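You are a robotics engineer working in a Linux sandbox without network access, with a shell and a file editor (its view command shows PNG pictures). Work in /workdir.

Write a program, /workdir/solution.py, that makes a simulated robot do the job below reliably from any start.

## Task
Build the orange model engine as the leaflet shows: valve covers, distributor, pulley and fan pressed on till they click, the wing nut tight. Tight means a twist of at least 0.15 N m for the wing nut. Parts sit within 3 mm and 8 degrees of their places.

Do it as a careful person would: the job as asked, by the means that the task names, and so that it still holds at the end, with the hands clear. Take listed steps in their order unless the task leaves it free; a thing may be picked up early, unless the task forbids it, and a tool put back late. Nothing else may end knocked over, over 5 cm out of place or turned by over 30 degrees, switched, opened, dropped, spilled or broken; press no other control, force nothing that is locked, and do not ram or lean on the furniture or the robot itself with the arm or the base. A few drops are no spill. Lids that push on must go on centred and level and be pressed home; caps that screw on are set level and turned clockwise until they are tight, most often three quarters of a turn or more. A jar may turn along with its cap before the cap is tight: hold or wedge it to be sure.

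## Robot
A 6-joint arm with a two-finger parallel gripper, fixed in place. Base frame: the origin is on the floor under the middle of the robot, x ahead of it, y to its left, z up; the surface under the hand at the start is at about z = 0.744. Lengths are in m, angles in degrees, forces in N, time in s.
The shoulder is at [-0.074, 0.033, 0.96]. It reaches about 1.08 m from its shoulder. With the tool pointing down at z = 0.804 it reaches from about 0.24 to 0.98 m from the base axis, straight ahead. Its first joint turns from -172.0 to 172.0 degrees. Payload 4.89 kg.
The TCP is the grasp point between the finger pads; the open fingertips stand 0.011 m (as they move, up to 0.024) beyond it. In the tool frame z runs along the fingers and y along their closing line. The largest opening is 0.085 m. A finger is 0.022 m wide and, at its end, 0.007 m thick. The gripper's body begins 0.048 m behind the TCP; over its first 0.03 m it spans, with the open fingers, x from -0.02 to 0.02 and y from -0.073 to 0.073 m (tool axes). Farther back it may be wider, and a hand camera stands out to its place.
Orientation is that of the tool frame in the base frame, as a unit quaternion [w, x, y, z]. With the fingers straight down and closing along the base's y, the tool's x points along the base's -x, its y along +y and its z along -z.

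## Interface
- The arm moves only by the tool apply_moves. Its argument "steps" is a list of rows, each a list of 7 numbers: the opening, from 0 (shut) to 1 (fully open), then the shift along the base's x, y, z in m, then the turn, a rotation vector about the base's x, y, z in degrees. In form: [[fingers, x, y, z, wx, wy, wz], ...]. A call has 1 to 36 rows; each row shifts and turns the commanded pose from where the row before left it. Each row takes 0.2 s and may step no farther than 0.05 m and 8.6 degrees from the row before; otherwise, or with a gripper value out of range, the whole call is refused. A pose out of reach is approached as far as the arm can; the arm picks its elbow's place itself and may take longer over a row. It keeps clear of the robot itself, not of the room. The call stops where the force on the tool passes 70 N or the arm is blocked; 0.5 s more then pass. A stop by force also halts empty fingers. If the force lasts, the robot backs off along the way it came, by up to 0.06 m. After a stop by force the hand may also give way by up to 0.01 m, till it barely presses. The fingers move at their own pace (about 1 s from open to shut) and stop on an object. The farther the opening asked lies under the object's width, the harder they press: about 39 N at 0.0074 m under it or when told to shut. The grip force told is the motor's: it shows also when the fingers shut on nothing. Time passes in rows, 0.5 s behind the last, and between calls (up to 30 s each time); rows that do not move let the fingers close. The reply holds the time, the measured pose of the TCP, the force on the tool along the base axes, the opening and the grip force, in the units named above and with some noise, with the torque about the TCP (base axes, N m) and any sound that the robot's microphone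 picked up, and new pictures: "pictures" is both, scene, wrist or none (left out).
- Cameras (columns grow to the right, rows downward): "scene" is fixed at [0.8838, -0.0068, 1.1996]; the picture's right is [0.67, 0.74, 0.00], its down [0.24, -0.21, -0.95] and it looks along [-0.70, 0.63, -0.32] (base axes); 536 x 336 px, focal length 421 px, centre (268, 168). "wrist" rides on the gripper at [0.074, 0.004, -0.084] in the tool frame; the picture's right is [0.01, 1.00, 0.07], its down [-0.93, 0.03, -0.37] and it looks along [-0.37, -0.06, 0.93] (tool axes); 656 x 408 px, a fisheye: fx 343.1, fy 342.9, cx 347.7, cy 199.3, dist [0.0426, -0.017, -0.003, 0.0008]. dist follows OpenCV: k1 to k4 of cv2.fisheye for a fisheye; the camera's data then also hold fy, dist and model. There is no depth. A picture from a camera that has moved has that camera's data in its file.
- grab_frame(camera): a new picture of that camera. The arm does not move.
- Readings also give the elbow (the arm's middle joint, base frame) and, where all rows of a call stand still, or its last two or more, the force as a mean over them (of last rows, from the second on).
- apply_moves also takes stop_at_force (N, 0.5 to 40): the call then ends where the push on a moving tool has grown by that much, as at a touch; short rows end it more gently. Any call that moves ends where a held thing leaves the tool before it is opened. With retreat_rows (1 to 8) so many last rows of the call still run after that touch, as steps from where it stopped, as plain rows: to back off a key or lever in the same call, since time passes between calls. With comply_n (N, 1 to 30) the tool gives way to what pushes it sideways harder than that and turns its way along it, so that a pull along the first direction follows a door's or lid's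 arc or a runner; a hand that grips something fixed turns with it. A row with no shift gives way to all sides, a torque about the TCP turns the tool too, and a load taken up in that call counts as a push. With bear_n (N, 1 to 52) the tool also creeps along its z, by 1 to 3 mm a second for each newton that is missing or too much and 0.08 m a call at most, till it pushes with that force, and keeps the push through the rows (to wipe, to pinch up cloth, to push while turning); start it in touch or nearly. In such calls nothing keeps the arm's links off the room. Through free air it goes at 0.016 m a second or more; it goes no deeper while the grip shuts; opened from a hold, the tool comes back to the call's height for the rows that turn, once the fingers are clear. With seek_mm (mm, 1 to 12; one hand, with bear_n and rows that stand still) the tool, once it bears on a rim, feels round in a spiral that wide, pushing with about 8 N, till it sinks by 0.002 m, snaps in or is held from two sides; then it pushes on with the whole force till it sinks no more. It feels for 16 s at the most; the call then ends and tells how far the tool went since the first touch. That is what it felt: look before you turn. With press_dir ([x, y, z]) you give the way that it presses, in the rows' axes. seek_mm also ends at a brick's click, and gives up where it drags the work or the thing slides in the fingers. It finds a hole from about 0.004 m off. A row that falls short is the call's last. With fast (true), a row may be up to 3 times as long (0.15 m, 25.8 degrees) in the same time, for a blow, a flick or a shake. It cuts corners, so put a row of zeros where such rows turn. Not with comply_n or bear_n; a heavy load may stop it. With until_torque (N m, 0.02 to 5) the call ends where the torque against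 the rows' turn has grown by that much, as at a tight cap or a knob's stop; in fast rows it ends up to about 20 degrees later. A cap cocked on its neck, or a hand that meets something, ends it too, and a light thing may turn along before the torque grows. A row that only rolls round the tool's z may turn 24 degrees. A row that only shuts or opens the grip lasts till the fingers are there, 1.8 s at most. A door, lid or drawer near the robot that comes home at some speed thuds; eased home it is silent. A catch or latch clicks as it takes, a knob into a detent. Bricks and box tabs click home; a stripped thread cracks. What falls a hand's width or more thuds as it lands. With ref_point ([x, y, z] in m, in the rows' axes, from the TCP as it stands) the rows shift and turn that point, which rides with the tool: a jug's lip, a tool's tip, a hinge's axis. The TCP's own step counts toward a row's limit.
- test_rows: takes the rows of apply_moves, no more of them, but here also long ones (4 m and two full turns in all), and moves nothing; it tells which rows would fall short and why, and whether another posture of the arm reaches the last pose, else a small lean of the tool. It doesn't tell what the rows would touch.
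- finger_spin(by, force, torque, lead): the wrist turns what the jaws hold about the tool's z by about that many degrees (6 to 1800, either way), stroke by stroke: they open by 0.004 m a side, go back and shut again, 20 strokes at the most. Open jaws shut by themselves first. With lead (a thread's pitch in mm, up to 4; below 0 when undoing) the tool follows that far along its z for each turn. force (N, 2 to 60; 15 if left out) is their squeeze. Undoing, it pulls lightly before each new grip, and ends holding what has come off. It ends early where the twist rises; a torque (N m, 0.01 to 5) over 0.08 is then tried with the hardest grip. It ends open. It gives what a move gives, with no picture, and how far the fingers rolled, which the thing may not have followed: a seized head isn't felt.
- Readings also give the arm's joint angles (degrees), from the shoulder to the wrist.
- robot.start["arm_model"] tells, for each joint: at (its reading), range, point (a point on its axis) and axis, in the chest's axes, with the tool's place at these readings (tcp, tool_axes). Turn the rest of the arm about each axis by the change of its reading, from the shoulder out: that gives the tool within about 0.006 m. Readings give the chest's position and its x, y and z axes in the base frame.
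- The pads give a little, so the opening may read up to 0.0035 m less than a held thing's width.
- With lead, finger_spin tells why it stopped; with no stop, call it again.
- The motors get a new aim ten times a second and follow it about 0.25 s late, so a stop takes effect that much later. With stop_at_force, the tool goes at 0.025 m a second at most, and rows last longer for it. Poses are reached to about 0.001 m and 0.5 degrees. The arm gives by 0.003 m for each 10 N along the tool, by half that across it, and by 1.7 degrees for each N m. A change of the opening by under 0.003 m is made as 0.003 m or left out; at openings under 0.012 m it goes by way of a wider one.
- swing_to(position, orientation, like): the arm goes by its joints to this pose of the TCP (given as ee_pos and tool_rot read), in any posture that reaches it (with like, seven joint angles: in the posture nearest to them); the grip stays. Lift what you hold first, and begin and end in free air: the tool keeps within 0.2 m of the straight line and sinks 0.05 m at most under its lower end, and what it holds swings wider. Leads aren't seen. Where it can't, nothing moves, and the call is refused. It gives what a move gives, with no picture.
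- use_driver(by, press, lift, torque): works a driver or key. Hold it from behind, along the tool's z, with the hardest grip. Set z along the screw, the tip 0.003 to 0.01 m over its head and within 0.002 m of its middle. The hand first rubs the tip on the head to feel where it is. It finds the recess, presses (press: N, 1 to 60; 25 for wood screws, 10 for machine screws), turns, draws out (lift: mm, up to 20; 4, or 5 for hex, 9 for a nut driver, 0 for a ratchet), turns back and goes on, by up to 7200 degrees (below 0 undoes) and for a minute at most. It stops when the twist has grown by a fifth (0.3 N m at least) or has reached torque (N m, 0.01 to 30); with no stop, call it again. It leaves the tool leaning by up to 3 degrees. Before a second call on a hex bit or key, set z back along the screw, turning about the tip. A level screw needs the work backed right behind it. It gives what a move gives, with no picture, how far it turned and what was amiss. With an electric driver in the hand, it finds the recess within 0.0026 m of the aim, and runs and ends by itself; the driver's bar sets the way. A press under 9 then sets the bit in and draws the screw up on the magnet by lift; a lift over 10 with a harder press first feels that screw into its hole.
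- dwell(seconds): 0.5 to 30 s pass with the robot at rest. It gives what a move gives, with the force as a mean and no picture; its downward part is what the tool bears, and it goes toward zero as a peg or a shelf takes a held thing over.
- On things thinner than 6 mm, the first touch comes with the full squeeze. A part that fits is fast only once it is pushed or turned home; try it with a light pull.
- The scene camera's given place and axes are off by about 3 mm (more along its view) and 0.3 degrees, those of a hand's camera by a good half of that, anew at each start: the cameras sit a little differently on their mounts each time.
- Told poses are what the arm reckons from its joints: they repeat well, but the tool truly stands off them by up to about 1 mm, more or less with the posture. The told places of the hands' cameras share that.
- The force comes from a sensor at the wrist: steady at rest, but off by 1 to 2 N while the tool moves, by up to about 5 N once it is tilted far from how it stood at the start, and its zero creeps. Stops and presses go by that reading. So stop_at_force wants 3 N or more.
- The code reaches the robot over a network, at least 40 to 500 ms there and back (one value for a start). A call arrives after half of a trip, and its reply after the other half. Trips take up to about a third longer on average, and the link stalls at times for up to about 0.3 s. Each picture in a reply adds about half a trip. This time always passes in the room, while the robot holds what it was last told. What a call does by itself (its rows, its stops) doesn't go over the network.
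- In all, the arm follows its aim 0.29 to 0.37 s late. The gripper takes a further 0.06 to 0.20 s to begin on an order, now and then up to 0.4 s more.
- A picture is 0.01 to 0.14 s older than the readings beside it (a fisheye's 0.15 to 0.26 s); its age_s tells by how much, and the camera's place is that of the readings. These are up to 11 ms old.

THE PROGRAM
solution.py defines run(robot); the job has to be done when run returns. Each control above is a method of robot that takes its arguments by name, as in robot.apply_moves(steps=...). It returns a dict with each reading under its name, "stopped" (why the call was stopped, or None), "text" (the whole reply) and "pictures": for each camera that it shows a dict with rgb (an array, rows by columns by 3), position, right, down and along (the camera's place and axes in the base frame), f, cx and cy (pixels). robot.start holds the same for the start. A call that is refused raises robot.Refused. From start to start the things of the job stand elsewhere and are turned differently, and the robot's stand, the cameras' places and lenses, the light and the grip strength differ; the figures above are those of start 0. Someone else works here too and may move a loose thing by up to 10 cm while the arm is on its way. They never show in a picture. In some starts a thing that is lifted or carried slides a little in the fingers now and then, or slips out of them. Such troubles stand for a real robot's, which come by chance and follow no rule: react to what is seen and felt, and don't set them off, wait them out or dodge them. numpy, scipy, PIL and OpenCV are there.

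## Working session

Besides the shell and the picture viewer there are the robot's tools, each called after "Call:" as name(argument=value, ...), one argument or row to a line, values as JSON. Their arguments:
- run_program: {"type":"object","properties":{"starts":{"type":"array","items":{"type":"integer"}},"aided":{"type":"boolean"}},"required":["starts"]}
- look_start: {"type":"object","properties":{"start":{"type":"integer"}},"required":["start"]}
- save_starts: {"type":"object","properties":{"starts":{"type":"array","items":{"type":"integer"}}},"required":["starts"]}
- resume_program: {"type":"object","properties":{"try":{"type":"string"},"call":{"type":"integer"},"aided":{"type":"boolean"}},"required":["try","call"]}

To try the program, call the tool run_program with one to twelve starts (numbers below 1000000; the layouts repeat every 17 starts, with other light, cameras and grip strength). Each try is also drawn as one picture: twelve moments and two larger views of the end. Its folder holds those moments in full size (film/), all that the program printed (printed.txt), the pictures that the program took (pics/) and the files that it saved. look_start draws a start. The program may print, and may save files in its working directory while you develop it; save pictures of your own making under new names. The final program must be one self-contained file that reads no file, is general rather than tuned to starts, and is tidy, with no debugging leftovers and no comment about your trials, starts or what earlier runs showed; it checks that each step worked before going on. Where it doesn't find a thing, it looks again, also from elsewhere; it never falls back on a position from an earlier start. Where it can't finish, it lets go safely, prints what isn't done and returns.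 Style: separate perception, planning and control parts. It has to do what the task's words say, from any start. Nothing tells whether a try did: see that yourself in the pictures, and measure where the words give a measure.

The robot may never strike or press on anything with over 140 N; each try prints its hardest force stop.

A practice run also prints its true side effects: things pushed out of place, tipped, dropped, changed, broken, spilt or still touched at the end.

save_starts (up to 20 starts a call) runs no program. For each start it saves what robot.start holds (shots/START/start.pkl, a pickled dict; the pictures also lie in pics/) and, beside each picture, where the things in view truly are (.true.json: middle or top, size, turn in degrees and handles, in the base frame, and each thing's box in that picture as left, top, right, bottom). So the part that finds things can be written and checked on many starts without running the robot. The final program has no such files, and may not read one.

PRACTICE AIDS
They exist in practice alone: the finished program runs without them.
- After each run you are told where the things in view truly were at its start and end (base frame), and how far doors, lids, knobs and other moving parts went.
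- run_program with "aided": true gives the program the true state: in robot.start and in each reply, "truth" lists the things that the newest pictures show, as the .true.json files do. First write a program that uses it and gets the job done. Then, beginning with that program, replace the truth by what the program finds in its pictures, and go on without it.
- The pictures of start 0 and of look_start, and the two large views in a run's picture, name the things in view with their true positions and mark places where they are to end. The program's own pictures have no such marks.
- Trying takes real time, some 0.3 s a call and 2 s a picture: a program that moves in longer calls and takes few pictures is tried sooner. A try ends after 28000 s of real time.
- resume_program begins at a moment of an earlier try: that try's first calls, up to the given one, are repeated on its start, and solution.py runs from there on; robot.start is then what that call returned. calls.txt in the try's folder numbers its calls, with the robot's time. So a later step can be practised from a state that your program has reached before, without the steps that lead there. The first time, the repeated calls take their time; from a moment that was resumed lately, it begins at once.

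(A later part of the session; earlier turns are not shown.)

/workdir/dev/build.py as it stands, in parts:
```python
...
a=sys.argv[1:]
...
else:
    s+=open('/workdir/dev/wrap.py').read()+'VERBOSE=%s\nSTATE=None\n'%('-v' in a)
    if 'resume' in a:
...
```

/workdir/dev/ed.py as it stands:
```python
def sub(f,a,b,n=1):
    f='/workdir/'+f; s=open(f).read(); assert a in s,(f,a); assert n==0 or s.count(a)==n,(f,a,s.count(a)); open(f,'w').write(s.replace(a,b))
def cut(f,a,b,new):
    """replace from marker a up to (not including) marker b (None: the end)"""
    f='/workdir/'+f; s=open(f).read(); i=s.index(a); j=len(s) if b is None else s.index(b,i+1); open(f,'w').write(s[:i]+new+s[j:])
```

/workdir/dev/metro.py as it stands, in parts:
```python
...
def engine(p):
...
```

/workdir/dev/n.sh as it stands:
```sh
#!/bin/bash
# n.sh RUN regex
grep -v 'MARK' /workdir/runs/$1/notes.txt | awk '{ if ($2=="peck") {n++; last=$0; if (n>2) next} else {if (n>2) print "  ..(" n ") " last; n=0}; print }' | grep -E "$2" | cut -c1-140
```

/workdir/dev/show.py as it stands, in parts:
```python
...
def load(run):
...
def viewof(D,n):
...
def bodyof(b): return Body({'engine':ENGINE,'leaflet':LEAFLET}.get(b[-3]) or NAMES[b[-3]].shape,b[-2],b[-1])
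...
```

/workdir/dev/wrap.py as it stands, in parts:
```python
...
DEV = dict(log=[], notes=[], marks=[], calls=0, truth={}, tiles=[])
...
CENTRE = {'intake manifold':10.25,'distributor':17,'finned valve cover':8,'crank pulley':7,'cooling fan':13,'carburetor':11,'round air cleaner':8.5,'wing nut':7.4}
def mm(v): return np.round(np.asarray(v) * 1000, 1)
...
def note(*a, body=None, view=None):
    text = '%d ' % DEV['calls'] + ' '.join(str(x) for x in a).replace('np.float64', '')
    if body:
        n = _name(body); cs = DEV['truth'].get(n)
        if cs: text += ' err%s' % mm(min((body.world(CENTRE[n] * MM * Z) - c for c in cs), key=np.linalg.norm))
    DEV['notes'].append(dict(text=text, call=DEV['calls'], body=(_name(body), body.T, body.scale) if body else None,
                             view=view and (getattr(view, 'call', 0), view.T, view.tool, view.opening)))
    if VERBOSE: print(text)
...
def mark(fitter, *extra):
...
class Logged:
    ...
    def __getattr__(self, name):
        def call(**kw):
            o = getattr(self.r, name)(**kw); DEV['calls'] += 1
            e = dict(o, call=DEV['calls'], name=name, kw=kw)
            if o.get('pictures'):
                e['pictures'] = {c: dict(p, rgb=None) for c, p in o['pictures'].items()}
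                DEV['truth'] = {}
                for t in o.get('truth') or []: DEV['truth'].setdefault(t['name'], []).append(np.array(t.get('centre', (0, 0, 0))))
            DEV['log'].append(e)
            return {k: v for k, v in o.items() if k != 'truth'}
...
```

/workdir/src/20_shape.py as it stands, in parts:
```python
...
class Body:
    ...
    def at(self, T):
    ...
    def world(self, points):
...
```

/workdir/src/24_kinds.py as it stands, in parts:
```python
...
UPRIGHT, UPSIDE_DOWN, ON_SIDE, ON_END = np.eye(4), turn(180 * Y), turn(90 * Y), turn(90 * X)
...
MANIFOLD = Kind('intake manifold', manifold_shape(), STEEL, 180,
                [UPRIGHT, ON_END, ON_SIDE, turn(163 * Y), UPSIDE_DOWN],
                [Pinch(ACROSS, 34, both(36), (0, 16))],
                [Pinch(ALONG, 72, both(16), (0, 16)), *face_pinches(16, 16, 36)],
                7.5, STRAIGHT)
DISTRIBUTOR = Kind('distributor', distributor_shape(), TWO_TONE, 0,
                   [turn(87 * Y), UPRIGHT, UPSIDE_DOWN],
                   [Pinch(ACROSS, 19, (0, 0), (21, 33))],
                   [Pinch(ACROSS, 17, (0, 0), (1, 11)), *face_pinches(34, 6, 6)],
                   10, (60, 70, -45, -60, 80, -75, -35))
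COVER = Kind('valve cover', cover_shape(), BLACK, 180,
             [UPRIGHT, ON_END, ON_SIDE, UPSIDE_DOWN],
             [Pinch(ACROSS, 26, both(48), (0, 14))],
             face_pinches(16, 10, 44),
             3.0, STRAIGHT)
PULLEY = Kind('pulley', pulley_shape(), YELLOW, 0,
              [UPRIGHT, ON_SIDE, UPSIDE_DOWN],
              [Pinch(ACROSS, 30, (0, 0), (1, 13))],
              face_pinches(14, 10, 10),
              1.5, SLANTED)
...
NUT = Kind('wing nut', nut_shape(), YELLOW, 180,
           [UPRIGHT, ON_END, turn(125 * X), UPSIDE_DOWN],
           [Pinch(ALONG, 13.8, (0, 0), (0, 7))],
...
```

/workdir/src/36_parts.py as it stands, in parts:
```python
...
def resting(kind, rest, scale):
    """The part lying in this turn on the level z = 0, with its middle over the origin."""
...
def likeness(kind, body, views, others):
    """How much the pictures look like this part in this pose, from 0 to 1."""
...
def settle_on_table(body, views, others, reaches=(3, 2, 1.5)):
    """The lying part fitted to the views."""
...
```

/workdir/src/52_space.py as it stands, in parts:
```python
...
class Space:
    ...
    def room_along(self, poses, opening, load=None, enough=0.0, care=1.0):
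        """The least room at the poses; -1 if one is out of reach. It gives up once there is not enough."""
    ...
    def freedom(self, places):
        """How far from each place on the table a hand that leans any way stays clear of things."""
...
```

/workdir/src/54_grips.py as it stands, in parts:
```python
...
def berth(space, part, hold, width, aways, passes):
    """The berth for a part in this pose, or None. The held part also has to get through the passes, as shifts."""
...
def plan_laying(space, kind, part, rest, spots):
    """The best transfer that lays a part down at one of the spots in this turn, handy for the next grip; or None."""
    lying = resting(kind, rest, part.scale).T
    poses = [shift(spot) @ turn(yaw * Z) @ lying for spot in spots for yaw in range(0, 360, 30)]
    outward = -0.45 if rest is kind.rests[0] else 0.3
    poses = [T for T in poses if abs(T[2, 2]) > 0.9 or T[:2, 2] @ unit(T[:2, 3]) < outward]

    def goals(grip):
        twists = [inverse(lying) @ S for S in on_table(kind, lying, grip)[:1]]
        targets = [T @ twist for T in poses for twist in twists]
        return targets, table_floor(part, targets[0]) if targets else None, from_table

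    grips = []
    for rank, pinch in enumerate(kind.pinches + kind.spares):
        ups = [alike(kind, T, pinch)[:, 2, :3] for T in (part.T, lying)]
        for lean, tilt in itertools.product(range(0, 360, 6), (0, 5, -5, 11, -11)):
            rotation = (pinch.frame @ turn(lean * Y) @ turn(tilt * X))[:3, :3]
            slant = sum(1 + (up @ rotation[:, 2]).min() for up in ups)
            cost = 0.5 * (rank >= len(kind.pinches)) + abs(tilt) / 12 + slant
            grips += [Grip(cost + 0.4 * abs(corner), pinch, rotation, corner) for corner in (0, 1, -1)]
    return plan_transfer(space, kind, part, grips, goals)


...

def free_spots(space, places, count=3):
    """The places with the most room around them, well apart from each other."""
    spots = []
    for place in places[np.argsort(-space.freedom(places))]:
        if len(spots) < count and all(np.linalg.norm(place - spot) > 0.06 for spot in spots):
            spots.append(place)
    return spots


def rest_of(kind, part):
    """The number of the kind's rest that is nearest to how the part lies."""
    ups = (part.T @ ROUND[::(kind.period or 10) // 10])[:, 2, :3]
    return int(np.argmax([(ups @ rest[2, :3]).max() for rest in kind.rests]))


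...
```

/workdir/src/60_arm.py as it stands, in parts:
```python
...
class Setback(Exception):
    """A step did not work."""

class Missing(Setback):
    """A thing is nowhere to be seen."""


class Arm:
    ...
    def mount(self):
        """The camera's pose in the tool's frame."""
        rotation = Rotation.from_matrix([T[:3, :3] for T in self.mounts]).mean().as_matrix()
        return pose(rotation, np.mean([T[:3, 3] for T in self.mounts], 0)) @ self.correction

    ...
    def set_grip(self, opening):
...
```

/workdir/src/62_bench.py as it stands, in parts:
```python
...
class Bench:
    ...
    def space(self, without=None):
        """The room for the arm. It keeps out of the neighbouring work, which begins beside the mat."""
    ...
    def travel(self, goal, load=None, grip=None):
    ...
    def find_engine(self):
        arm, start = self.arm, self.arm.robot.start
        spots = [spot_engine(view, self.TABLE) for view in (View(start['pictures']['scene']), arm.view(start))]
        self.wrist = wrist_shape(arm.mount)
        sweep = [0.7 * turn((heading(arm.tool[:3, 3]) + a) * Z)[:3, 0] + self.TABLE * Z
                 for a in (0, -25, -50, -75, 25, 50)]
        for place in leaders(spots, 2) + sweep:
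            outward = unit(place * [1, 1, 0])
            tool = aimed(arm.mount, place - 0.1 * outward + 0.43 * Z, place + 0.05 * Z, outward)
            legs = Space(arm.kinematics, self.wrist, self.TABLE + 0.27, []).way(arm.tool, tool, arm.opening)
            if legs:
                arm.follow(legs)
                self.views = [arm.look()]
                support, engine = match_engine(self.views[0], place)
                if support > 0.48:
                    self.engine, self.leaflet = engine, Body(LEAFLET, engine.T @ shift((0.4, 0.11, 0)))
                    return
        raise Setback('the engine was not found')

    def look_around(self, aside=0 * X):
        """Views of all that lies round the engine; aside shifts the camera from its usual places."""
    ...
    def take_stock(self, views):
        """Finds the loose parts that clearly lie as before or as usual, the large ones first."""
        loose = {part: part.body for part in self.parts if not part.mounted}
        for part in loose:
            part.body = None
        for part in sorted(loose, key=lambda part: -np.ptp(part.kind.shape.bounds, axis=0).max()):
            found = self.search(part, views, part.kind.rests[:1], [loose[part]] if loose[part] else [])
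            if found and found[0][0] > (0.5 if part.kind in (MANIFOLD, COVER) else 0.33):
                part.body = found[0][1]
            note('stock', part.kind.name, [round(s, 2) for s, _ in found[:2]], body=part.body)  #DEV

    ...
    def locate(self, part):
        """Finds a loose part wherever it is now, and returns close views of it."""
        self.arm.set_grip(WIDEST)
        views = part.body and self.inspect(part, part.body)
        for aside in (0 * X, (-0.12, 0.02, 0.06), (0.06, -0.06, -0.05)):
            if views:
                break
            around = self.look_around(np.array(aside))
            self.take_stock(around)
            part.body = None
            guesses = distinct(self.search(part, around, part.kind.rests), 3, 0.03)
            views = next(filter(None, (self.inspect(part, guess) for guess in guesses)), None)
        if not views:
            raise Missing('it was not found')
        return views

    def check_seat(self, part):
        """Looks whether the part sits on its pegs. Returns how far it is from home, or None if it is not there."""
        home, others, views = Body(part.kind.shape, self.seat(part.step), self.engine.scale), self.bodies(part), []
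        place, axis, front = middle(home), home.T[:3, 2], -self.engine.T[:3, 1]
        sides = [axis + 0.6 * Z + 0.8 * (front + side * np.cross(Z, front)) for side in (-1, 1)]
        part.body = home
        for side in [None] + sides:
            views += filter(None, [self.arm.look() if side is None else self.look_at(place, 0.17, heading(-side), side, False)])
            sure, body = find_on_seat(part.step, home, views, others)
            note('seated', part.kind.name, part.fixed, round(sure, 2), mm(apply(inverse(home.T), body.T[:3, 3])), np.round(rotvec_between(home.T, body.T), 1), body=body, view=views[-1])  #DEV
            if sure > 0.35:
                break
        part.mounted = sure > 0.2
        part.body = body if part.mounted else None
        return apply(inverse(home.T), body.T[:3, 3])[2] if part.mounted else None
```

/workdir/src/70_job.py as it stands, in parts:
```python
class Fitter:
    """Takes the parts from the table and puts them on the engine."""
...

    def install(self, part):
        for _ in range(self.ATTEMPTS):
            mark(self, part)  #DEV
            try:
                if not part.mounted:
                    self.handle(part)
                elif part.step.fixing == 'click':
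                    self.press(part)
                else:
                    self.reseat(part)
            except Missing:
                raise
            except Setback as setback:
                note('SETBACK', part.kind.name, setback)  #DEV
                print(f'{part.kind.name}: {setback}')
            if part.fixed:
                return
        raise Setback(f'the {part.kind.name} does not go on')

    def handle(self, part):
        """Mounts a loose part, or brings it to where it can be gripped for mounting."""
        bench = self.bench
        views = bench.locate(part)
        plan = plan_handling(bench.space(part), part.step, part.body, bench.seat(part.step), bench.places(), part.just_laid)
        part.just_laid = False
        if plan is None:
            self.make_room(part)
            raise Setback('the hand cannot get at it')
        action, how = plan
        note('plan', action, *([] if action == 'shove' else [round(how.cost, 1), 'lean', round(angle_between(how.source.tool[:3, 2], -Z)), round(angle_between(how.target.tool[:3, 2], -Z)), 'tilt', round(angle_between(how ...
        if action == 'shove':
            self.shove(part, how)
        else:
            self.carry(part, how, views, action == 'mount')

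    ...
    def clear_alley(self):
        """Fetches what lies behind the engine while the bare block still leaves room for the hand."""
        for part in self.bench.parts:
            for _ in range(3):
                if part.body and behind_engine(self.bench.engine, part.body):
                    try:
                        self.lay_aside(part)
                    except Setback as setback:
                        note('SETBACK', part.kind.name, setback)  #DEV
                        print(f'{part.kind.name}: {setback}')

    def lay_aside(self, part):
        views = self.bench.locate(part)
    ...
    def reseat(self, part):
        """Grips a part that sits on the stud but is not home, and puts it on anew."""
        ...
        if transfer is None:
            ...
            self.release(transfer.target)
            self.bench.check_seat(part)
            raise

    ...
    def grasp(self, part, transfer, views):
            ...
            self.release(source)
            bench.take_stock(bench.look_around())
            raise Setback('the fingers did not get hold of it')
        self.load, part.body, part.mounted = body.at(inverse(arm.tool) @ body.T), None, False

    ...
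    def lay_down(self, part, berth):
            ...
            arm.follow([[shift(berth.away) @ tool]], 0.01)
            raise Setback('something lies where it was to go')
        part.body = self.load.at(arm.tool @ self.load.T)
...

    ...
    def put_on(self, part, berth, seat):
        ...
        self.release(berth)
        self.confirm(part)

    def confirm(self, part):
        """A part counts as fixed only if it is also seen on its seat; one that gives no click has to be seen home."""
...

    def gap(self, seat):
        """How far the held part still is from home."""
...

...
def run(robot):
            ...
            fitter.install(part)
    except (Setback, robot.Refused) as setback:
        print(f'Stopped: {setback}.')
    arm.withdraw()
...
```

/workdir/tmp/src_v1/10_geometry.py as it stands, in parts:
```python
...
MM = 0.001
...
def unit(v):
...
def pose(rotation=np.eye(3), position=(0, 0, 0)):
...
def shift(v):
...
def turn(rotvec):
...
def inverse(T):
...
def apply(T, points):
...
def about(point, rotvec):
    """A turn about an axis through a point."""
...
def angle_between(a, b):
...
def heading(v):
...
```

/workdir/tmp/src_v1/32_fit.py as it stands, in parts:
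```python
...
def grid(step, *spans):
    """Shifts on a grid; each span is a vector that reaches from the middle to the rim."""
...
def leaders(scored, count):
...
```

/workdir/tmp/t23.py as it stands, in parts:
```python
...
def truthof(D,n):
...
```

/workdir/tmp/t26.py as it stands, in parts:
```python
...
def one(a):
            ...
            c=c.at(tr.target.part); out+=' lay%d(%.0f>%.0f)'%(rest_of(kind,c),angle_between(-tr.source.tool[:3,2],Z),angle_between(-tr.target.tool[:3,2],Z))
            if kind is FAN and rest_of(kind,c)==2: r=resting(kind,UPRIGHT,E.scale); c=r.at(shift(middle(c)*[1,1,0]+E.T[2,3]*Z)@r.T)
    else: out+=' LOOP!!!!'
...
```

```bash
cd /workdir && dev/n.sh 018_start4 'SETB|plan|aside|laid|inspect.*mani|grip|load man' | head -36
```

```text
24 aside pulley 0.5
29 grip False [-0.4  0.2  0.1] 32.2 31.5 47.0 [0.33 0.14 0.21]
34 laid [-0.2  0.4 -1.3]
39 inspect intake manifold 1 [(0.99, 0), (0.45, 90)] err[ 0.8 -0.2  0.6]
44 inspect intake manifold 3 [(0.78, 0), (0.6, 180)] err[1.1 0.2 0.3]
44 plan lay 1.1 lean 0 0 tilt 0
49 grip False [ 0.3  0.5 -0.4] 36.5 36.5 46.9 [ 0.5  -0.84  0.31]
51 load manifold [0.75, 0.75, 0.74] [-0.4 -0.1  0. ] [-0.1  0.   0. ] err[1.4 0.4 0.6]
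54 laid [-0.7 -0.3 15.3]
60 laid [-0.1  0.4  0.2]
62 SETBACK intake manifold something lies where it was to go
65 inspect intake manifold 1 [(0.99, 0), (0.45, 90)] err[ 1.1 -0.2  0.4]
69 inspect intake manifold 3 [(0.83, 0), (0.64, 180)] err[1.2 0.1 0.3]
69 plan lay 1.0 lean 0 0 tilt 0
74 grip False [-0.7 -0.3 -0.6] 36.5 36.5 46.7 [ 0.21 -0.38  0.22]
76 load manifold [0.78, 0.78, 0.79] [-0.4 -0.2  0.1] [0.  0.  0.2] err[1.6 1.3 0.4]
79 laid [ 0.2 -0.1 15.2]
85 laid [ 0.4 -0.2  0.2]
87 SETBACK intake manifold something lies where it was to go
90 inspect intake manifold 1 [(0.99, 0), (0.45, 90)] err[1.  0.7 0.5]
95 inspect intake manifold 3 [(0.81, 0), (0.62, 180)] err[0.9 1.  0.1]
95 plan lay 0.9 lean 0 0 tilt 0
100 grip False [-0.3 -0.6  0.5] 36.5 36.5 46.8 [-0.16 -0.29  0.2 ]
102 load manifold [0.78, 0.75, 0.79] [-0.9 -0.3 -0.3] [0.1 0.  0. ] err[1.4 1.3 0.7]
105 laid [ 0.2 -0.2 16.7]
111 laid [-0.2 -0.7  0.5]
113 SETBACK intake manifold something lies where it was to go
116 inspect intake manifold 1 [(0.98, 0), (0.45, 90)] err[0.9 0.5 0.5]
121 inspect intake manifold 3 [(0.76, 0), (0.59, 180)] err[1.4 0.9 0.2]
121 plan lay 1.3 lean 36 36 tilt 0
126 grip False [-0.3  0.   0.5] 36.5 36.5 46.9 [-0.01  0.85 -0.71]
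128 load manifold [0.77, 0.77, 0.77] [-0.4 -0.1  0.2] [-0.  -0.3  0.1] err[1.3 1.  0.6]
131 laid [-0.6 -0.6 -0.4]
136 inspect intake manifold 1 [(0.97, 0), (0.45, 90)] err[1.1 0.6 0.4]
141 inspect intake manifold 3 [(0.87, 0), (0.29, 165)] err[1.  0.6 0. ]
141 plan mount 1.6 lean 0 0 tilt 0
```

```bash
cd /workdir && grep -h stock runs/018_start4/notes.txt | cut -c1-100; grep stock runs/018*/notes.txt | grep -v err | cut -c6-; for s in 0 1 2 5; do echo == $s; sed '/inspect wing nut 1/,$d' runs/018_start$s/notes.txt > /dev/null; awk '$1<420' runs/018_start$s/notes.txt | awk '{ if ($2=="peck") {n++; g=$0; sub(/\].*/,"",g); k=split(g,a," "); z=z " " a[k]} else if ($2=="push") z=z " push(" $3 "," $4 "," substr($5,1,1) ")"; else if ($2=="seated") {s=$0; sub(/\] \[.*/,"]",s); print s, "|", z; z=""} }' | sed 's/seated //; s/intake //; s/valve //' | tr -s ' ' | cut -c1-130; done
```

```text
17 stock valve cover [0.79, 0.72] err[1.6 0.9 1.5]
17 stock valve cover [0.72, 0.52] err[0.7 0.2 1.7]
17 stock intake manifold [0.83, 0.47] err[ 1.2 -0.1  1. ]
17 stock air cleaner [0.91, 0.16] err[1.6 0.1 1.3]
17 stock fan [0.78, 0.13] err[1.9 0.2 1.3]
17 stock carburetor [0.6, 0.16] err[ 1.5 -0.1  0.9]
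17 stock distributor [0.52, 0.26] err[ 0.8 -0.3  0.5]
17 stock wing nut [0.72, 0.15] err[1.2 0.2 0.6]
17 stock pulley [0.71, 0.13] err[1.3 0.4 0.7]
018_start0/notes.txt:17 stock valve cover [0.43, 0.31]
018_start0/notes.txt:144 stock valve cover [0.42, 0.42]
018_start2/notes.txt:17 stock wing nut [0.29, 0.18]
018_start2/notes.txt:298 stock wing nut [0.3, 0.15]
018_start8/notes.txt:51 stock intake manifold [0.21, 0.19]
== 0
42 manifold True 0.9 [ 0.1 -0.1 -0.2] | 0.1
94 distributor True 0.46 [-0.4 -0.2 0.2] | 0.8 push(1.6,15,T)
128 cover True 0.46 [ 0. 0.3 -0.7] | 2. push(1.3,24,T)
177 cover True 0.41 [ 0.3 -0.1 -3.2] | 0.8 push(1.2,24,T)
210 pulley False 0.74 [-0.3 1.4 6.8] | 0.8 push(0.8,29,F)
225 pulley True 0.73 [ 0.5 -0.5 3.6] | push(2.1,32,T)
255 fan True 0.73 [-0.7 0.7 3.1] | 1.4 push(1.1,17,T)
279 carburetor True 0.59 [ 0.1 0. -0.7] | -1.1
303 air cleaner True 0.82 [-0.3 -0.8 0.5] | -0.2
396 wing nut True 0.31 [-0.2 0.1 0. ] | 8.8 6.2
398 wing nut True 0.45 [-0.2 0.1 0.1] | 
== 1
60 manifold True 0.9 [ 0.1 0.6 -0.2] | -0.6
95 distributor True 0.44 [0.1 0.3 0.3] | 1.9 push(1.3,26,T)
128 cover True 0.66 [-0.4 0.3 -0.1] | 0.8 push(1.5,22,T)
162 cover True 0.58 [-0.2 -0.2 -0.6] | 1. push(1.4,25,T)
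194 pulley True 0.66 [-0.1 1.6 5.6] | 0.8 push(1.2,22,T)
228 fan False 0.84 [-0.3 0.4 3.4] | 1.1 push(0.6,26,F)
243 fan True 0.78 [0.1 0.2 2.5] | push(2.0,33,T)
268 carburetor True 0.65 [-0.2 -0.2 -0.6] | -1.
292 air cleaner True 0.59 [-0.3 0.4 0.2] | 0.5
== 2
43 manifold True 0.85 [ 0.1 -0.3 0.2] | 0.2
77 distributor True 0.41 [ 0.1 -0.1 -0.1] | 1.1 push(1.7,20,T)
132 cover True 0.71 [-0.1 -0.3 -0.3] | 0.8 push(1.6,25,T)
165 cover True 0.69 [ 0. -0.1 -0.4] | 1.4 push(1.9,23,T)
200 pulley True 0.67 [0.1 1.7 6.2] | 1.2 push(1.7,27,T)
234 fan True 0.78 [-0.3 0.3 2. ] | 1.4 push(1.7,26,T)
258 carburetor True 0.6 [-0.2 -0.2 -1. ] | -0.9
282 air cleaner True 0.78 [-0.2 -0.7 0.8] | 0.3
== 5
44 manifold True 0.82 [-0. 0.3 -0.8] | -0.4
80 distributor True 0.46 [-0.3 -0. -0.3] | 1.2 push(1.5,26,T)
134 cover True 0.8 [ 0.1 -0.6 -0.5] | 0.8 push(1.2,28,T)
167 cover True 0.74 [ 0.1 0. -0.2] | 1.3 push(1.3,22,T)
199 pulley True 0.55 [-0.3 1.5 5.4] | 0.9 push(1.5,22,T)
240 fan True 0.79 [-0.5 0.5 1.8] | 9.3 9.4 9.1 9.1 9.1 2.3 push(1.4,19,T)
264 carburetor True 0.54 [-0.1 0.2 -0.1] | 0.6
288 air cleaner True 0.51 [0.3 0.4 0.6] | 0.
```

```bash
cd /workdir && cat > tmp/e.py <<'E'
exec(open('dev/ed.py').read())
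f='src/62_bench.py'
sub(f,"> (0.5 if part.kind in (MANIFOLD, COVER) else 0.33):","> 0.26:")
sub(f,"""            if sure > 0.35:
                break
        part.mounted = sure > 0.2
        part.body = body if part.mounted else None
        return apply(inverse(home.T), body.T[:3, 3])[2] if part.mounted else None
""","""            out = (body.T - home.T)[:3, 3] @ axis
            if sure > 0.35 and (out < 2 * MM or part.step.fixing == 'click'):
                break
        part.mounted = sure > 0.2
        part.fixed = part.fixed and part.mounted and (out < 3 * MM or part.step.fixing == 'click')
        twist = turn(heading((inverse(home.T) @ body.T)[:3, 0]) * Z)
        part.body = home.at(home.T @ twist @ shift(out * Z * (not part.fixed))) if part.mounted else None
""")
sub(f,'''"""Looks whether the part sits on its pegs. Returns how far it is from home, or None if it is not there."""''',
 '''"""A part counts as mounted only if it is seen on its pegs; to be fixed without a click it has to be seen home."""''')
f='src/70_job.py'
cut(f,'    def confirm(','    def gap(','')
sub(f,'self.confirm(part)','self.bench.check_seat(part)',2)
sub(f,"""            raise Setback('something lies where it was to go')""","""            raise Blocked('something lies where it was to go')""")
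sub(f,"""            bench.take_stock(bench.look_around())
            raise Setback('the fingers did not""","""            raise Blocked('the fingers did not""")
cut(f,'    def install(','    def handle(','''    def attempt(self, action, part):
        """Tries one action on a part. After an unforeseen touch, it looks anew where the loose parts lie."""
        mark(self, part)  #DEV
        try:
            if self.unsure:
                self.bench.take_stock(self.bench.look_around())
                self.unsure = False
            action(part)
        except Setback as setback:
            note('SETBACK', part.kind.name, setback)  #DEV
            print(f'{part.kind.name}: {setback}')
            self.unsure |= isinstance(setback, Blocked)

    def install(self, part):
        for _ in range(self.ATTEMPTS):
            if not part.fixed:
                fix = self.press if part.step.fixing == 'click' else self.reseat
                self.attempt(fix if part.mounted else self.handle, part)
        if not part.fixed:
            raise Failure(f'the {part.kind.name} does not go on')

''')
sub(f,"""                    try:
                        self.lay_aside(part)
                    except Setback as setback:
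                        note('SETBACK', part.kind.name, setback)  #DEV
                        print(f'{part.kind.name}: {setback}')
""","""                    self.attempt(self.lay_aside, part)
""")
sub(f,"in the tool's frame\n","in the tool's frame\n        self.unsure = False\n")
sub(f,"except (Setback, robot.Refused) as setback:\n        print(f'Stopped: {setback}.')","except (Failure, Setback, robot.Refused) as reason:\n        print(f'Stopped: {reason}.')")
sub('src/60_arm.py','''class Missing(Setback):
    """A thing is nowhere to be seen."""
''','''class Blocked(Setback):
    """The hand met something where nothing was known to be."""


class Failure(Exception):
    """The job cannot be finished."""
''')
sub('src/62_bench.py',"raise Missing('it was not found')","raise Failure(f'the {part.kind.name} was not found')")
sub('src/62_bench.py',"raise Setback('the engine was not found')","raise Failure('the engine was not found')")
f='src/54_grips.py'
sub(f,"""unit(T[:2, 3]) < outward]
""","""unit(T[:2, 3]) < outward]
    rooms = [min(gap(part.at(T), thing, 0.04) for thing in space.things) for T in poses]
    poses = [T for T, room in zip(poses, rooms) if room > max(0.7 * max(rooms), 5 * MM)]
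""")
cut(f,'def free_spots(','def rest_of(','''def free_spots(space, places, count=4):
    """The places with the most room around them, well apart from each other."""
    spots, rooms = [], space.freedom(places)
    for place in leaders([pair for pair in zip(rooms, places) if pair[0] > min(rooms.max() - 0.012, 0.05)], len(places)):
        if len(spots) < count and all(np.linalg.norm(place - spot) > 0.05 for spot in spots):
            spots.append(place)
    return spots


''')
sub('src/24_kinds.py',"[UPRIGHT, ON_END, turn(125 * X), UPSIDE_DOWN]","[UPRIGHT, turn(25 * X), ON_END, turn(125 * X), UPSIDE_DOWN]")
E
python tmp/e.py; cat > tmp/e.py <<'E'
exec(open('tmp/t23.py').read())
D=load('017_start29'); n=[n for n in D['notes'] if n['call']==99 and n['view']][0]; t=truthof(D,n); m=[m for m in D['marks'] if m['call']<=99][-1]; E=bodyof(m['engine'])
print(apply(inverse(E.T),t['centre']), [(b[1][-6:],np.round(apply(inverse(E.T),b[2][:3,3])[:2],2)) for b,_ in m['parts'] if b])
v=viewof(D,n); c=np.array(t['centre']); F=shift((*c[:2],E.T[2,3])); g=resting(PULLEY,UPSIDE_DOWN,E.scale); g=g.at(F@g.T); print(likeness(PULLEY,settle_on_table(g,[v],[]),[v],[]))
E
python tmp/e.py; export OMP_NUM_THREADS=1 OPENBLAS_NUM_THREADS=1; sed -i 's/if kind is FAN and rest_of(kind,c)==2:/if kind is FAN and rest_of(kind,c)==2 or kind is NUT and rest_of(kind,c)==1:/' tmp/t26.py; timeout 500 python tmp/t26.py 8 0 6 | cut -c1-110 | grep -v '(8, 0'
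```

```text
[-0.042 -0.152  0.009] [('nifold', array([ 0.18, -0.09])), ('ibutor', array([ 0.16, -0.12])), (' cover', array([-0.14, -0.04])), (' cover', array([ 0.14, -0.03])), ('pulley', array([-0.23,  0.02])), ('ng fan', array([-0.05, -0.15])), ('uretor', array([ 0.1 , -0.13])), ('leaner', array([0.12, 0.05])), ('ng nut', array([ 0.17, -0.  ]))]
0.3498293479941106
(8, 1, 0) ng nut L0 [ 220 -153]: lay0(13>12) mount 1s
(8, 1, 1) ng nut L11 [231 106]: lay0(7>18) mount 2s
(8, 1, 2) ng nut L8 [  93 -146]: lay0(13>12) mount 1s
(8, 1, 3) ng nut L13 [-122 -129]: lay0(13>12) mount 0s
(8, 1, 4) ng nut L9 [227 -81]: lay0(37>12) mount 0s
(8, 1, 5) ng nut L1 [-169  108]: lay0(13>12) mount 39s
(8, 2, 0) ng nut L12 [193  34]: lay0(48>42) mount 1s
(8, 2, 1) ng nut L13 [-198 -127]: lay1(30>35) mount 1s
(8, 2, 2) ng nut L13 [ -74 -106]: lay0(60>30) mount 1s
(8, 2, 3) ng nut L0 [ 185 -108]: lay0(48>42) mount 0s
(8, 2, 4) ng nut L0 [ 211 -141]: lay0(48>42) mount 0s
(8, 2, 5) ng nut L11 [238 145]: lay0(30>60) mount 1s
(8, 3, 0) ng nut L12 [155  -7]: lay2(23>12) lay0(48>42) mount 1s
(8, 3, 1) ng nut L16 [-147   61]: lay2(1>36) lay1(30>35) mount 1s
(8, 3, 2) ng nut L2 [  3 117]: NONE!!!! 4s
(8, 3, 3) ng nut L4 [ -69 -148]: lay2(1>36) lay1(18>47) mount 4s
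(8, 3, 4) ng nut L3 [-102   40]: shove lay2(1>36) lay1(30>35) mount 3s
(8, 3, 5) ng nut L4 [  -5 -149]: lay2(41>6) lay0(30>60) mount 3s
(8, 4, 0) ng nut L11 [257 143]: lay3(0>55) lay2(5>30) lay0(30>60) mount 3s
(8, 4, 1) ng nut L6 [-69 -80]: lay4(24>24) lay3(6>61) lay2(23>12) lay0(48>42) mount 5s
(8, 4, 2) ng nut L4 [ -58 -128]: lay3(54>1) lay2(23>12) lay0(42>48) mount 3s
(8, 4, 3) ng nut L2 [ 13 103]: NONE!!!! 5s
(8, 4, 4) ng nut L16 [-119   44]: lay3(6>61) lay2(29>6) lay0(60>30) mount 2s
(8, 4, 5) ng nut L5 [141 -74]: lay3(6>61) lay2(23>12) lay1(30>35) mount 2s
```

```bash
cd /workdir && cat > tmp/x2.py <<'E'
_carry=Fitter.carry; _dropped=set()
def _drop_carry(self,part,transfer,views,to_seat):
    bench,arm=self.bench,self.arm
    if id(part) in _dropped or not to_seat: return _carry(self,part,transfer,views,to_seat)
    _dropped.add(id(part)); rng=np.random.default_rng(int(abs(START['pictures']['scene']['position'][0])*1e5)+len(_dropped))
    space=bench.space(part); spots=free_spots(space, apply(bench.engine.T, grid(0.02, 0.18 * X, 0.02 * Y) - 0.02 * Y))
    tr=None
    for k in range(8):
        rest=turn(rng.uniform(60,110)*(X,Y)[rng.integers(2)])@pose(part.body.T[:3,:3]) if part.kind is DISTRIBUTOR else turn(rng.uniform(60,110)*(X,Y)[rng.integers(2)])
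        tr=plan_laying(space,part.kind,part.body,rest,spots)
        if tr: break
    if not tr: return _carry(self,part,transfer,views,to_seat)
    def dropping(part,berth):
        del self.lay_down
        T=shift(rng.uniform(.04,.07)*Z)@berth.tool; T2=about(T[:3,3],rng.normal(0,9,3))@T
        bench.travel(T2 if space.room_along([T2],.085)>0 else T,self.load); arm.set_grip(berth.opening); raise Setback('(test drop)')
    self.lay_down=dropping
    try: _carry(self,part,tr,views,False)
    finally: vars(self).pop('lay_down',None)
Fitter.carry=_drop_carry
_print=print
def print(*a):
    if '(test' not in str(a[0]): _print(*a)
E
python - <<'E'
exec(open('/workdir/dev/ed.py').read())
sub('dev/wrap.py',"append(np.array(t.get('centre', (0, 0, 0))))","append((np.array(t.get('centre', (0, 0, 0))), t.get('tilt')))")
sub('dev/wrap.py',"if cs: text += ' err%s' % mm(min((body.world(CENTRE[n] * MM * Z) - c for c in cs), key=np.linalg.norm))",
"""if cs:
            e, t = min(((body.world(CENTRE[n] * MM * Z) - c, t) for c, t in cs), key=lambda p: np.linalg.norm(p[0]))
            text += ' err%s' % mm(e) + (' TILT%d' % t if abs(t - angle_between(body.T[:3, 2], Z)) > 5 else '')""")
E
python dev/build.py extra tmp/x2.py
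```

```text
2155 lines
```

Call:
run_program(
  starts=[7,10,11,13,16,12],
  aided=true,
)

```text
start 7: the program ran to its end; ended at 2654 s after 828 calls; force stops 0; side effects: none; picture: runs/019_start7/film.png
truly, at the start (base frame, m): intake manifold middle [0.42, 0.619, 0.745], turned 170.0 degrees; carburetor middle [0.286, 0.531, 0.746], turned 98.0 degrees; round air cleaner middle [0.641, 0.37, 0.743], turned 156.0 degrees; distributor middle [0.669, 0.237, 0.744], turned 136.0 degrees; finned valve cover middle [0.387, 0.432, 0.743], turned -145.0 degrees; finned valve cover middle [0.682, 0.459, 0.743], turned -22.0 degrees; crank pulley middle [0.559, 0.589, 0.742], turned 103.0 degrees; cooling fan middle [0.579, 0.268, 0.748], turned 11.0 degrees; wing nut middle [0.743, 0.409, 0.742], turned 83.0 degrees
truly, at the end (base frame, m): intake manifold middle [0.537, 0.499, 0.855], turned -32.0 degrees; carburetor middle [0.536, 0.499, 0.872], turned 149.0 degrees; round air cleaner middle [0.537, 0.499, 0.893], turned 157.0 degrees; distributor middle [0.509, 0.453, 0.862], turned 77.0 degrees; finned valve cover middle [0.492, 0.517, 0.846], turned -32.0 degrees; finned valve cover middle [0.573, 0.467, 0.846], turned -32.0 degrees; crank pulley middle [0.497, 0.434, 0.793], turned -31.0 degrees; cooling fan middle [0.489, 0.42, 0.827], turned 149.0 degrees; wing nut middle [0.537, 0.499, 0.91], turned 160.0 degrees; model engine leaflet middle [0.647, 0.693, 0.865], turned -32.0 degrees
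truly, parts that move: flat teal box right side turns from 90 (shut) to 0 (open) degrees: 0 at the start, 0 to 0 on the way, 0 at the end; flat teal box right front ear turns from 90 (shut) to 0 (open) degrees: -0 at the start, -0 to -0 on the way, -0 at the end; flat teal box right back ear turns from 90 (shut) to 0 (open) degrees: 0 at the start, 0 to 0 on the way, 0 at the end; flat teal box right lid wing turns from 90 (shut) to 0 (open) degrees: 0 at the start, 0 to 0 on the way, 0 at the end; flat teal box back wall turns from 90 (shut) to 0 (open) degrees: -0 at the start, -0 to -0 on the way, -0 at the end; flat teal box lid turns from 90 (shut) to 0 (open) degrees: -0 at the start, -0 to -0 on the way, -0 at the end; flat teal box front wall turns from 90 (shut) to 0 (open) degrees: -0 at the start, -0 to -0 on the way, -0 at the end; flat teal box wall top turns from 90 (shut) to 0 (open) degrees: -0 at the start, -0 to -0 on the way, -0 at the end
valve cover: the fingers did not get hold of it
pulley: it slipped out of the fingers
carburetor: it slipped out of the fingers
The engine is built.
calls 828 real 3247s cpu 772s

start 10: the program ran to its end; ended at 3673 s after 1119 calls; force stops 0; side effects: none; picture: runs/019_start10/film.png
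truly, at the start (base frame, m): intake manifold middle [0.482, 0.572, 0.75], turned -56.0 degrees; carburetor middle [0.616, 0.526, 0.751], turned 28.0 degrees; round air cleaner middle [0.587, 0.599, 0.749], turned 47.0 degrees; distributor middle [0.406, 0.788, 0.749], turned 11.0 degrees; finned valve cover middle [0.312, 0.591, 0.748], turned 18.0 degrees; finned valve cover middle [0.341, 0.728, 0.748], turned 12.0 degrees; crank pulley middle [0.581, 0.704, 0.747], turned 43.0 degrees; cooling fan middle [0.532, 0.534, 0.753], turned 155.0 degrees; wing nut middle [0.126, 0.623, 0.746], turned 140.0 degrees
truly, at the end (base frame, m): intake manifold middle [0.441, 0.689, 0.85], turned -13.0 degrees; carburetor middle [0.44, 0.689, 0.866], turned -13.0 degrees; round air cleaner middle [0.441, 0.689, 0.885], turned -113.0 degrees; distributor middle [0.43, 0.642, 0.856], turned -173.0 degrees; finned valve cover middle [0.397, 0.691, 0.842], turned 167.0 degrees; finned valve cover middle [0.481, 0.673, 0.842], turned -13.0 degrees; crank pulley middle [0.426, 0.622, 0.794], turned -13.0 degrees; cooling fan middle [0.423, 0.608, 0.825], turned 167.0 degrees; wing nut middle [0.602, 0.538, 0.746], turned -140.0 degrees; model engine leaflet middle [0.49, 0.91, 0.872], turned -13.0 degrees
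truly, parts that move: flat teal box right side turns from 90 (shut) to 0 (open) degrees: 0 at the start, 0 to 0 on the way, 0 at the end; flat teal box right front ear turns from 90 (shut) to 0 (open) degrees: -0 at the start, -0 to -0 on the way, -0 at the end; flat teal box right back ear turns from 90 (shut) to 0 (open) degrees: 0 at the start, 0 to 0 on the way, 0 at the end; flat teal box right lid wing turns from 90 (shut) to 0 (open) degrees: 0 at the start, 0 to 0 on the way, 0 at the end; flat teal box front wall turns from 90 (shut) to 0 (open) degrees: -0 at the start, -0 to -0 on the way, -0 at the end; flat teal box wall top turns from 90 (shut) to 0 (open) degrees: -0 at the start, -0 to -0 on the way, -0 at the end; flat teal box inner wall turns from 90 (shut) to 0 (open) degrees: 0 at the start, 0 to 0 on the way, 0 at the end; flat teal box back wall turns from 90 (shut) to 0 (open) degrees: -0 at the start, -0 to -0 on the way, -0 at the end
distributor: there is no free way
distributor: there is no free way
intake manifold: something lies where it was to go
fan: it slipped out of the fingers
air cleaner: it slipped out of the fingers
wing nut: there is no free way
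wing nut: there is no free way
wing nut: there is no free way
wing nut: there is no free way
Stopped: the wing nut does not go on.
Not done: wing nut
calls 1119 real 4001s cpu 800s

start 11: the program ran to its end; ended at 1158 s after 362 calls; force stops 0; side effects: none; picture: runs/019_start11/film.png
truly, at the start (base frame, m): intake manifold middle [0.658, 0.243, 0.749], turned -147.0 degrees; carburetor middle [0.36, 0.46, 0.75], turned 163.0 degrees; round air cleaner middle [0.537, 0.251, 0.747], turned -55.0 degrees; distributor middle [0.615, 0.339, 0.748], turned -118.0 degrees; finned valve cover middle [0.424, 0.554, 0.747], turned -15.0 degrees; finned valve cover middle [0.312, 0.585, 0.747], turned 173.0 degrees; crank pulley middle [0.339, 0.368, 0.746], turned -128.0 degrees; cooling fan middle [0.703, 0.389, 0.752], turned -133.0 degrees; wing nut middle [0.8, 0.415, 0.745], turned -172.0 degrees
truly, at the end (base frame, m): intake manifold middle [0.518, 0.432, 0.86], turned -35.0 degrees; carburetor middle [0.36, 0.46, 0.75], turned 163.0 degrees; round air cleaner middle [0.537, 0.251, 0.747], turned -55.0 degrees; distributor middle [0.486, 0.388, 0.867], turned 119.0 degrees; finned valve cover middle [0.552, 0.396, 0.851], turned -36.0 degrees; finned valve cover middle [0.628, 0.316, 0.789], turned 60.0 degrees; crank pulley middle [0.339, 0.368, 0.746], turned -128.0 degrees; boxed car middle [0.198, 0.626, 0.75], turned 15.0 degrees; model engine leaflet middle [0.65, 0.614, 0.869], turned -36.0 degrees
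truly, parts that move: flat teal box right side turns from 90 (shut) to 0 (open) degrees: 0 at the start, 0 to 0 on the way, 0 at the end; flat teal box right front ear turns from 90 (shut) to 0 (open) degrees: -0 at the start, -0 to -0 on the way, -0 at the end; flat teal box right back ear turns from 90 (shut) to 0 (open) degrees: 0 at the start, 0 to 0 on the way, 0 at the end; flat teal box right lid wing turns from 90 (shut) to 0 (open) degrees: 0 at the start, 0 to 0 on the way, 0 at the end; flat teal box back wall turns from 90 (shut) to 0 (open) degrees: -0 at the start, -0 to -0 on the way, -0 at the end; flat teal box front wall turns from 90 (shut) to 0 (open) degrees: -0 at the start, -0 to -0 on the way, -0 at the end; flat teal box lid turns from 90 (shut) to 0 (open) degrees: -0 at the start, -0 to -0 on the way, -0 at the end; flat teal box lid flap turns from 90 (shut) to 0 (open) degrees: 0 at the start, 0 to 0 on the way, 0 at the end
valve cover: it slipped out of the fingers
Stopped: the valve cover was not found.
Not done: valve cover, pulley, fan, carburetor, air cleaner, wing nut
calls 362 real 1578s cpu 450s

start 13: the program ran to its end; ended at 762 s after 270 calls; force stops 0; side effects: none; picture: runs/019_start13/film.png
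truly, at the start (base frame, m): intake manifold middle [0.072, -0.663, 0.752], turned 95.0 degrees; carburetor middle [0.048, -0.735, 0.752], turned 55.0 degrees; round air cleaner middle [0.097, -0.789, 0.75], turned -36.0 degrees; distributor middle [0.249, -0.515, 0.751], turned 161.0 degrees; finned valve cover middle [0.144, -0.467, 0.75], turned -48.0 degrees; finned valve cover middle [0.165, -0.739, 0.75], turned -134.0 degrees; crank pulley middle [0.299, -0.658, 0.749], turned -90.0 degrees; cooling fan middle [0.331, -0.546, 0.754], turned 22.0 degrees; wing nut middle [0.235, -0.436, 0.749], turned 92.0 degrees; boxed car middle [0.473, -0.324, 0.755], turned -50.0 degrees; flat teal box right front ear middle [0.505, -0.208, 0.742], turned to -0.0 degrees (shut 90.0, open 0.0); flat teal box right side middle [0.572, -0.272, 0.742], turned to 0.0 degrees (shut 90.0, open 0.0); flat teal box wall top middle [0.557, -0.121, 0.742], turned to -0.0 degrees (shut 90.0, open 0.0); flat teal box inner wall middle [0.539, -0.104, 0.742], turned to 0.0 degrees (shut 90.0, open 0.0); flat teal box front wall middle [0.575, -0.139, 0.742], turned to -0.0 degrees (shut 90.0, open 0.0); flat teal box right back ear middle [0.637, -0.335, 0.742], turned to 0.0 degrees (shut 90.0, open 0.0)
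truly, at the end (base frame, m): intake manifold middle [0.228, -0.624, 0.848], turned -134.0 degrees; carburetor middle [0.048, -0.735, 0.752], turned 55.0 degrees; round air cleaner middle [0.097, -0.789, 0.75], turned -36.0 degrees; distributor middle [0.194, -0.591, 0.854], turned -98.0 degrees; finned valve cover middle [0.144, -0.467, 0.75], turned -48.0 degrees; finned valve cover middle [0.165, -0.739, 0.75], turned -134.0 degrees; crank pulley middle [0.304, -0.448, 0.749], turned -129.0 degrees; cooling fan middle [0.331, -0.546, 0.754], turned 22.0 degrees; wing nut middle [0.235, -0.436, 0.749], turned 92.0 degrees; model engine leaflet middle [0.391, -0.781, 0.873], turned -134.0 degrees; boxed car middle [0.473, -0.324, 0.755], turned -50.0 degrees
truly, parts that move: flat teal box right front ear turns from 90 (shut) to 0 (open) degrees: -0 at the start, -0 to -0 on the way, -0 at the end; flat teal box right side turns from 90 (shut) to 0 (open) degrees: 0 at the start, 0 to 0 on the way, 0 at the end; flat teal box wall top turns from 90 (shut) to 0 (open) degrees: -0 at the start, -0 to -0 on the way, -0 at the end; flat teal box inner wall turns from 90 (shut) to 0 (open) degrees: 0 at the start, 0 to 0 on the way, 0 at the end; flat teal box front wall turns from 90 (shut) to 0 (open) degrees: -0 at the start, -0 to -0 on the way, -0 at the end; flat teal box right back ear turns from 90 (shut) to 0 (open) degrees: 0 at the start, 0 to 0 on the way, 0 at the end; flat teal box right lid wing turns from 90 (shut) to 0 (open) degrees: 0 at the start, 0 to 0 on the way, 0 at the end
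intake manifold: the arm fell short
distributor: it slipped out of the fingers
distributor: it slipped out of the fingers
valve cover: the arm fell short
valve cover: the arm fell short
valve cover: the arm fell short
valve cover: the arm fell short
valve cover: the arm fell short
valve cover: the arm fell short
valve cover: the arm fell short
valve cover: the arm fell short
valve cover: the arm fell short
valve cover: the arm fell short
valve cover: the arm fell short
valve cover: the arm fell short
valve cover: the arm fell short
valve cover: the arm fell short
valve cover: the arm fell short
valve cover: the arm fell short
valve cover: the arm fell short
valve cover: the arm fell short
valve cover: the arm fell short
valve cover: the arm fell short
valve cover: the arm fell short
valve cover: the arm fell short
valve cover: the arm fell short
valve cover: the arm fell short
Stopped: the valve cover does not go on.
Not done: valve cover, valve cover, pulley, fan, carburetor, air cleaner, wing nut
calls 270 real 867s cpu 161s

start 16: the program ran to its end; ended at 1298 s after 415 calls; force stops 0; side effects: v8 fan on the floor; picture: runs/019_start16/film.png
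truly, at the start (base frame, m): intake manifold middle [0.912, 0.265, 0.75], turned 91.0 degrees; carburetor middle [0.603, 0.399, 0.75], turned 109.0 degrees; round air cleaner middle [0.539, 0.326, 0.748], turned 11.0 degrees; distributor middle [0.884, 0.331, 0.748], turned -106.0 degrees; finned valve cover middle [0.531, 0.532, 0.747], turned 42.0 degrees; finned valve cover middle [0.817, 0.347, 0.747], turned -53.0 degrees; crank pulley middle [0.466, 0.502, 0.746], turned 118.0 degrees; cooling fan middle [0.776, 0.27, 0.752], turned 65.0 degrees; wing nut middle [0.62, 0.488, 0.747], turned -143.0 degrees
truly, at the end (base frame, m): intake manifold middle [0.712, 0.387, 0.851], turned 142.0 degrees; carburetor middle [0.603, 0.399, 0.75], turned 109.0 degrees; round air cleaner middle [0.539, 0.326, 0.748], turned 11.0 degrees; distributor middle [0.681, 0.348, 0.857], turned -150.0 degrees; finned valve cover middle [0.672, 0.408, 0.843], turned -38.0 degrees; finned valve cover middle [0.741, 0.354, 0.843], turned 143.0 degrees; crank pulley middle [0.669, 0.332, 0.794], turned 142.0 degrees; wing nut middle [0.62, 0.488, 0.747], turned -143.0 degrees; flat teal box right front ear middle [0.268, 0.617, 0.739], turned to -0.0 degrees (shut 90.0, open 0.0); boxed car middle [0.377, 0.642, 0.752], turned 67.0 degrees; flat teal box right side middle [0.325, 0.691, 0.739], turned to 0.0 degrees (shut 90.0, open 0.0); flat teal box inner wall middle [0.161, 0.64, 0.739], turned to 0.0 degrees (shut 90.0, open 0.0); flat teal box wall top middle [0.176, 0.659, 0.739], turned to -0.0 degrees (shut 90.0, open 0.0); flat teal box front wall middle [0.191, 0.679, 0.739], turned to -0.0 degrees (shut 90.0, open 0.0); flat teal box middle [0.247, 0.751, 0.739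], turned -38.0 degrees; flat teal box right back ear middle [0.38, 0.762, 0.739], turned to 0.0 degrees (shut 90.0, open 0.0)
truly, parts that move: flat teal box right side turns from 90 (shut) to 0 (open) degrees: 0 at the start, 0 to 0 on the way, 0 at the end; flat teal box right front ear turns from 90 (shut) to 0 (open) degrees: -0 at the start, -0 to -0 on the way, -0 at the end; flat teal box right back ear turns from 90 (shut) to 0 (open) degrees: 0 at the start, 0 to 0 on the way, 0 at the end; flat teal box right lid wing turns from 90 (shut) to 0 (open) degrees: 0 at the start, 0 to 0 on the way, 0 at the end; flat teal box front wall turns from 90 (shut) to 0 (open) degrees: -0 at the start, -0 to -0 on the way, -0 at the end; flat teal box wall top turns from 90 (shut) to 0 (open) degrees: -0 at the start, -0 to -0 on the way, -0 at the end; flat teal box back wall turns from 90 (shut) to 0 (open) degrees: -0 at the start, -0 to -0 on the way, -0 at the end; flat teal box inner wall turns from 90 (shut) to 0 (open) degrees: 0 at the start, 0 to 0 on the way, 0 at the end
valve cover: it slipped out of the fingers
Stopped: the fan was not found.
Not done: fan, carburetor, air cleaner, wing nut
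calls 415 real 1592s cpu 309s

start 12: the program ran to its end; ended at 2448 s after 759 calls; force stops 0; side effects: none; picture: runs/019_start12/film.png
truly, at the start (base frame, m): intake manifold middle [0.517, 0.516, 0.762], turned 110.0 degrees; carburetor middle [0.401, 0.453, 0.763], turned -10.0 degrees; round air cleaner middle [0.443, 0.626, 0.76], turned -175.0 degrees; distributor middle [0.463, 0.435, 0.761], turned 121.0 degrees; finned valve cover middle [0.14, 0.507, 0.759], turned 71.0 degrees; finned valve cover middle [0.172, 0.625, 0.759], turned 141.0 degrees; crank pulley middle [0.09, 0.653, 0.758], turned 12.0 degrees; cooling fan middle [0.247, 0.448, 0.765], turned -102.0 degrees; wing nut middle [0.482, 0.563, 0.759], turned -69.0 degrees; model engine leaflet middle [0.338, 0.821, 0.882], turned -10.0 degrees
truly, at the end (base frame, m): intake manifold middle [0.319, 0.601, 0.875], turned -9.0 degrees; carburetor middle [0.319, 0.601, 0.893], turned -9.0 degrees; round air cleaner middle [0.319, 0.601, 0.914], turned 9.0 degrees; distributor middle [0.31, 0.547, 0.882], turned 98.0 degrees; finned valve cover middle [0.269, 0.6, 0.866], turned 171.0 degrees; finned valve cover middle [0.366, 0.585, 0.866], turned -9.0 degrees; crank pulley middle [0.307, 0.524, 0.811], turned -9.0 degrees; cooling fan middle [0.304, 0.508, 0.846], turned 171.0 degrees; wing nut middle [0.319, 0.601, 0.931], turned -175.0 degrees; model engine leaflet middle [0.338, 0.821, 0.882], turned -10.0 degrees
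truly, parts that move: flat teal box right side turns from 90 (shut) to 0 (open) degrees: 0 at the start, 0 to 0 on the way, 0 at the end; flat teal box right front ear turns from 90 (shut) to 0 (open) degrees: -0 at the start, -0 to -0 on the way, -0 at the end; flat teal box right back ear turns from 90 (shut) to 0 (open) degrees: 0 at the start, 0 to 0 on the way, 0 at the end; flat teal box right lid wing turns from 90 (shut) to 0 (open) degrees: 0 at the start, 0 to 0 on the way, 0 at the end; flat teal box front wall turns from 90 (shut) to 0 (open) degrees: -0 at the start, -0 to -0 on the way, -0 at the end; flat teal box wall top turns from 90 (shut) to 0 (open) degrees: -0 at the start, -0 to -0 on the way, -0 at the end; flat teal box inner wall turns from 90 (shut) to 0 (open) degrees: 0 at the start, 0 to 0 on the way, 0 at the end; flat teal box back wall turns from 90 (shut) to 0 (open) degrees: -0 at the start, -0 to -0 on the way, -0 at the end
distributor: the hand cannot get at it
valve cover: it has been moved
valve cover: it slipped out of the fingers
carburetor: it slipped out of the fingers
carburetor: it slipped out of the fingers
air cleaner: it slipped out of the fingers
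air cleaner: it slipped out of the fingers
The engine is built.
calls 759 real 2779s cpu 482s
```

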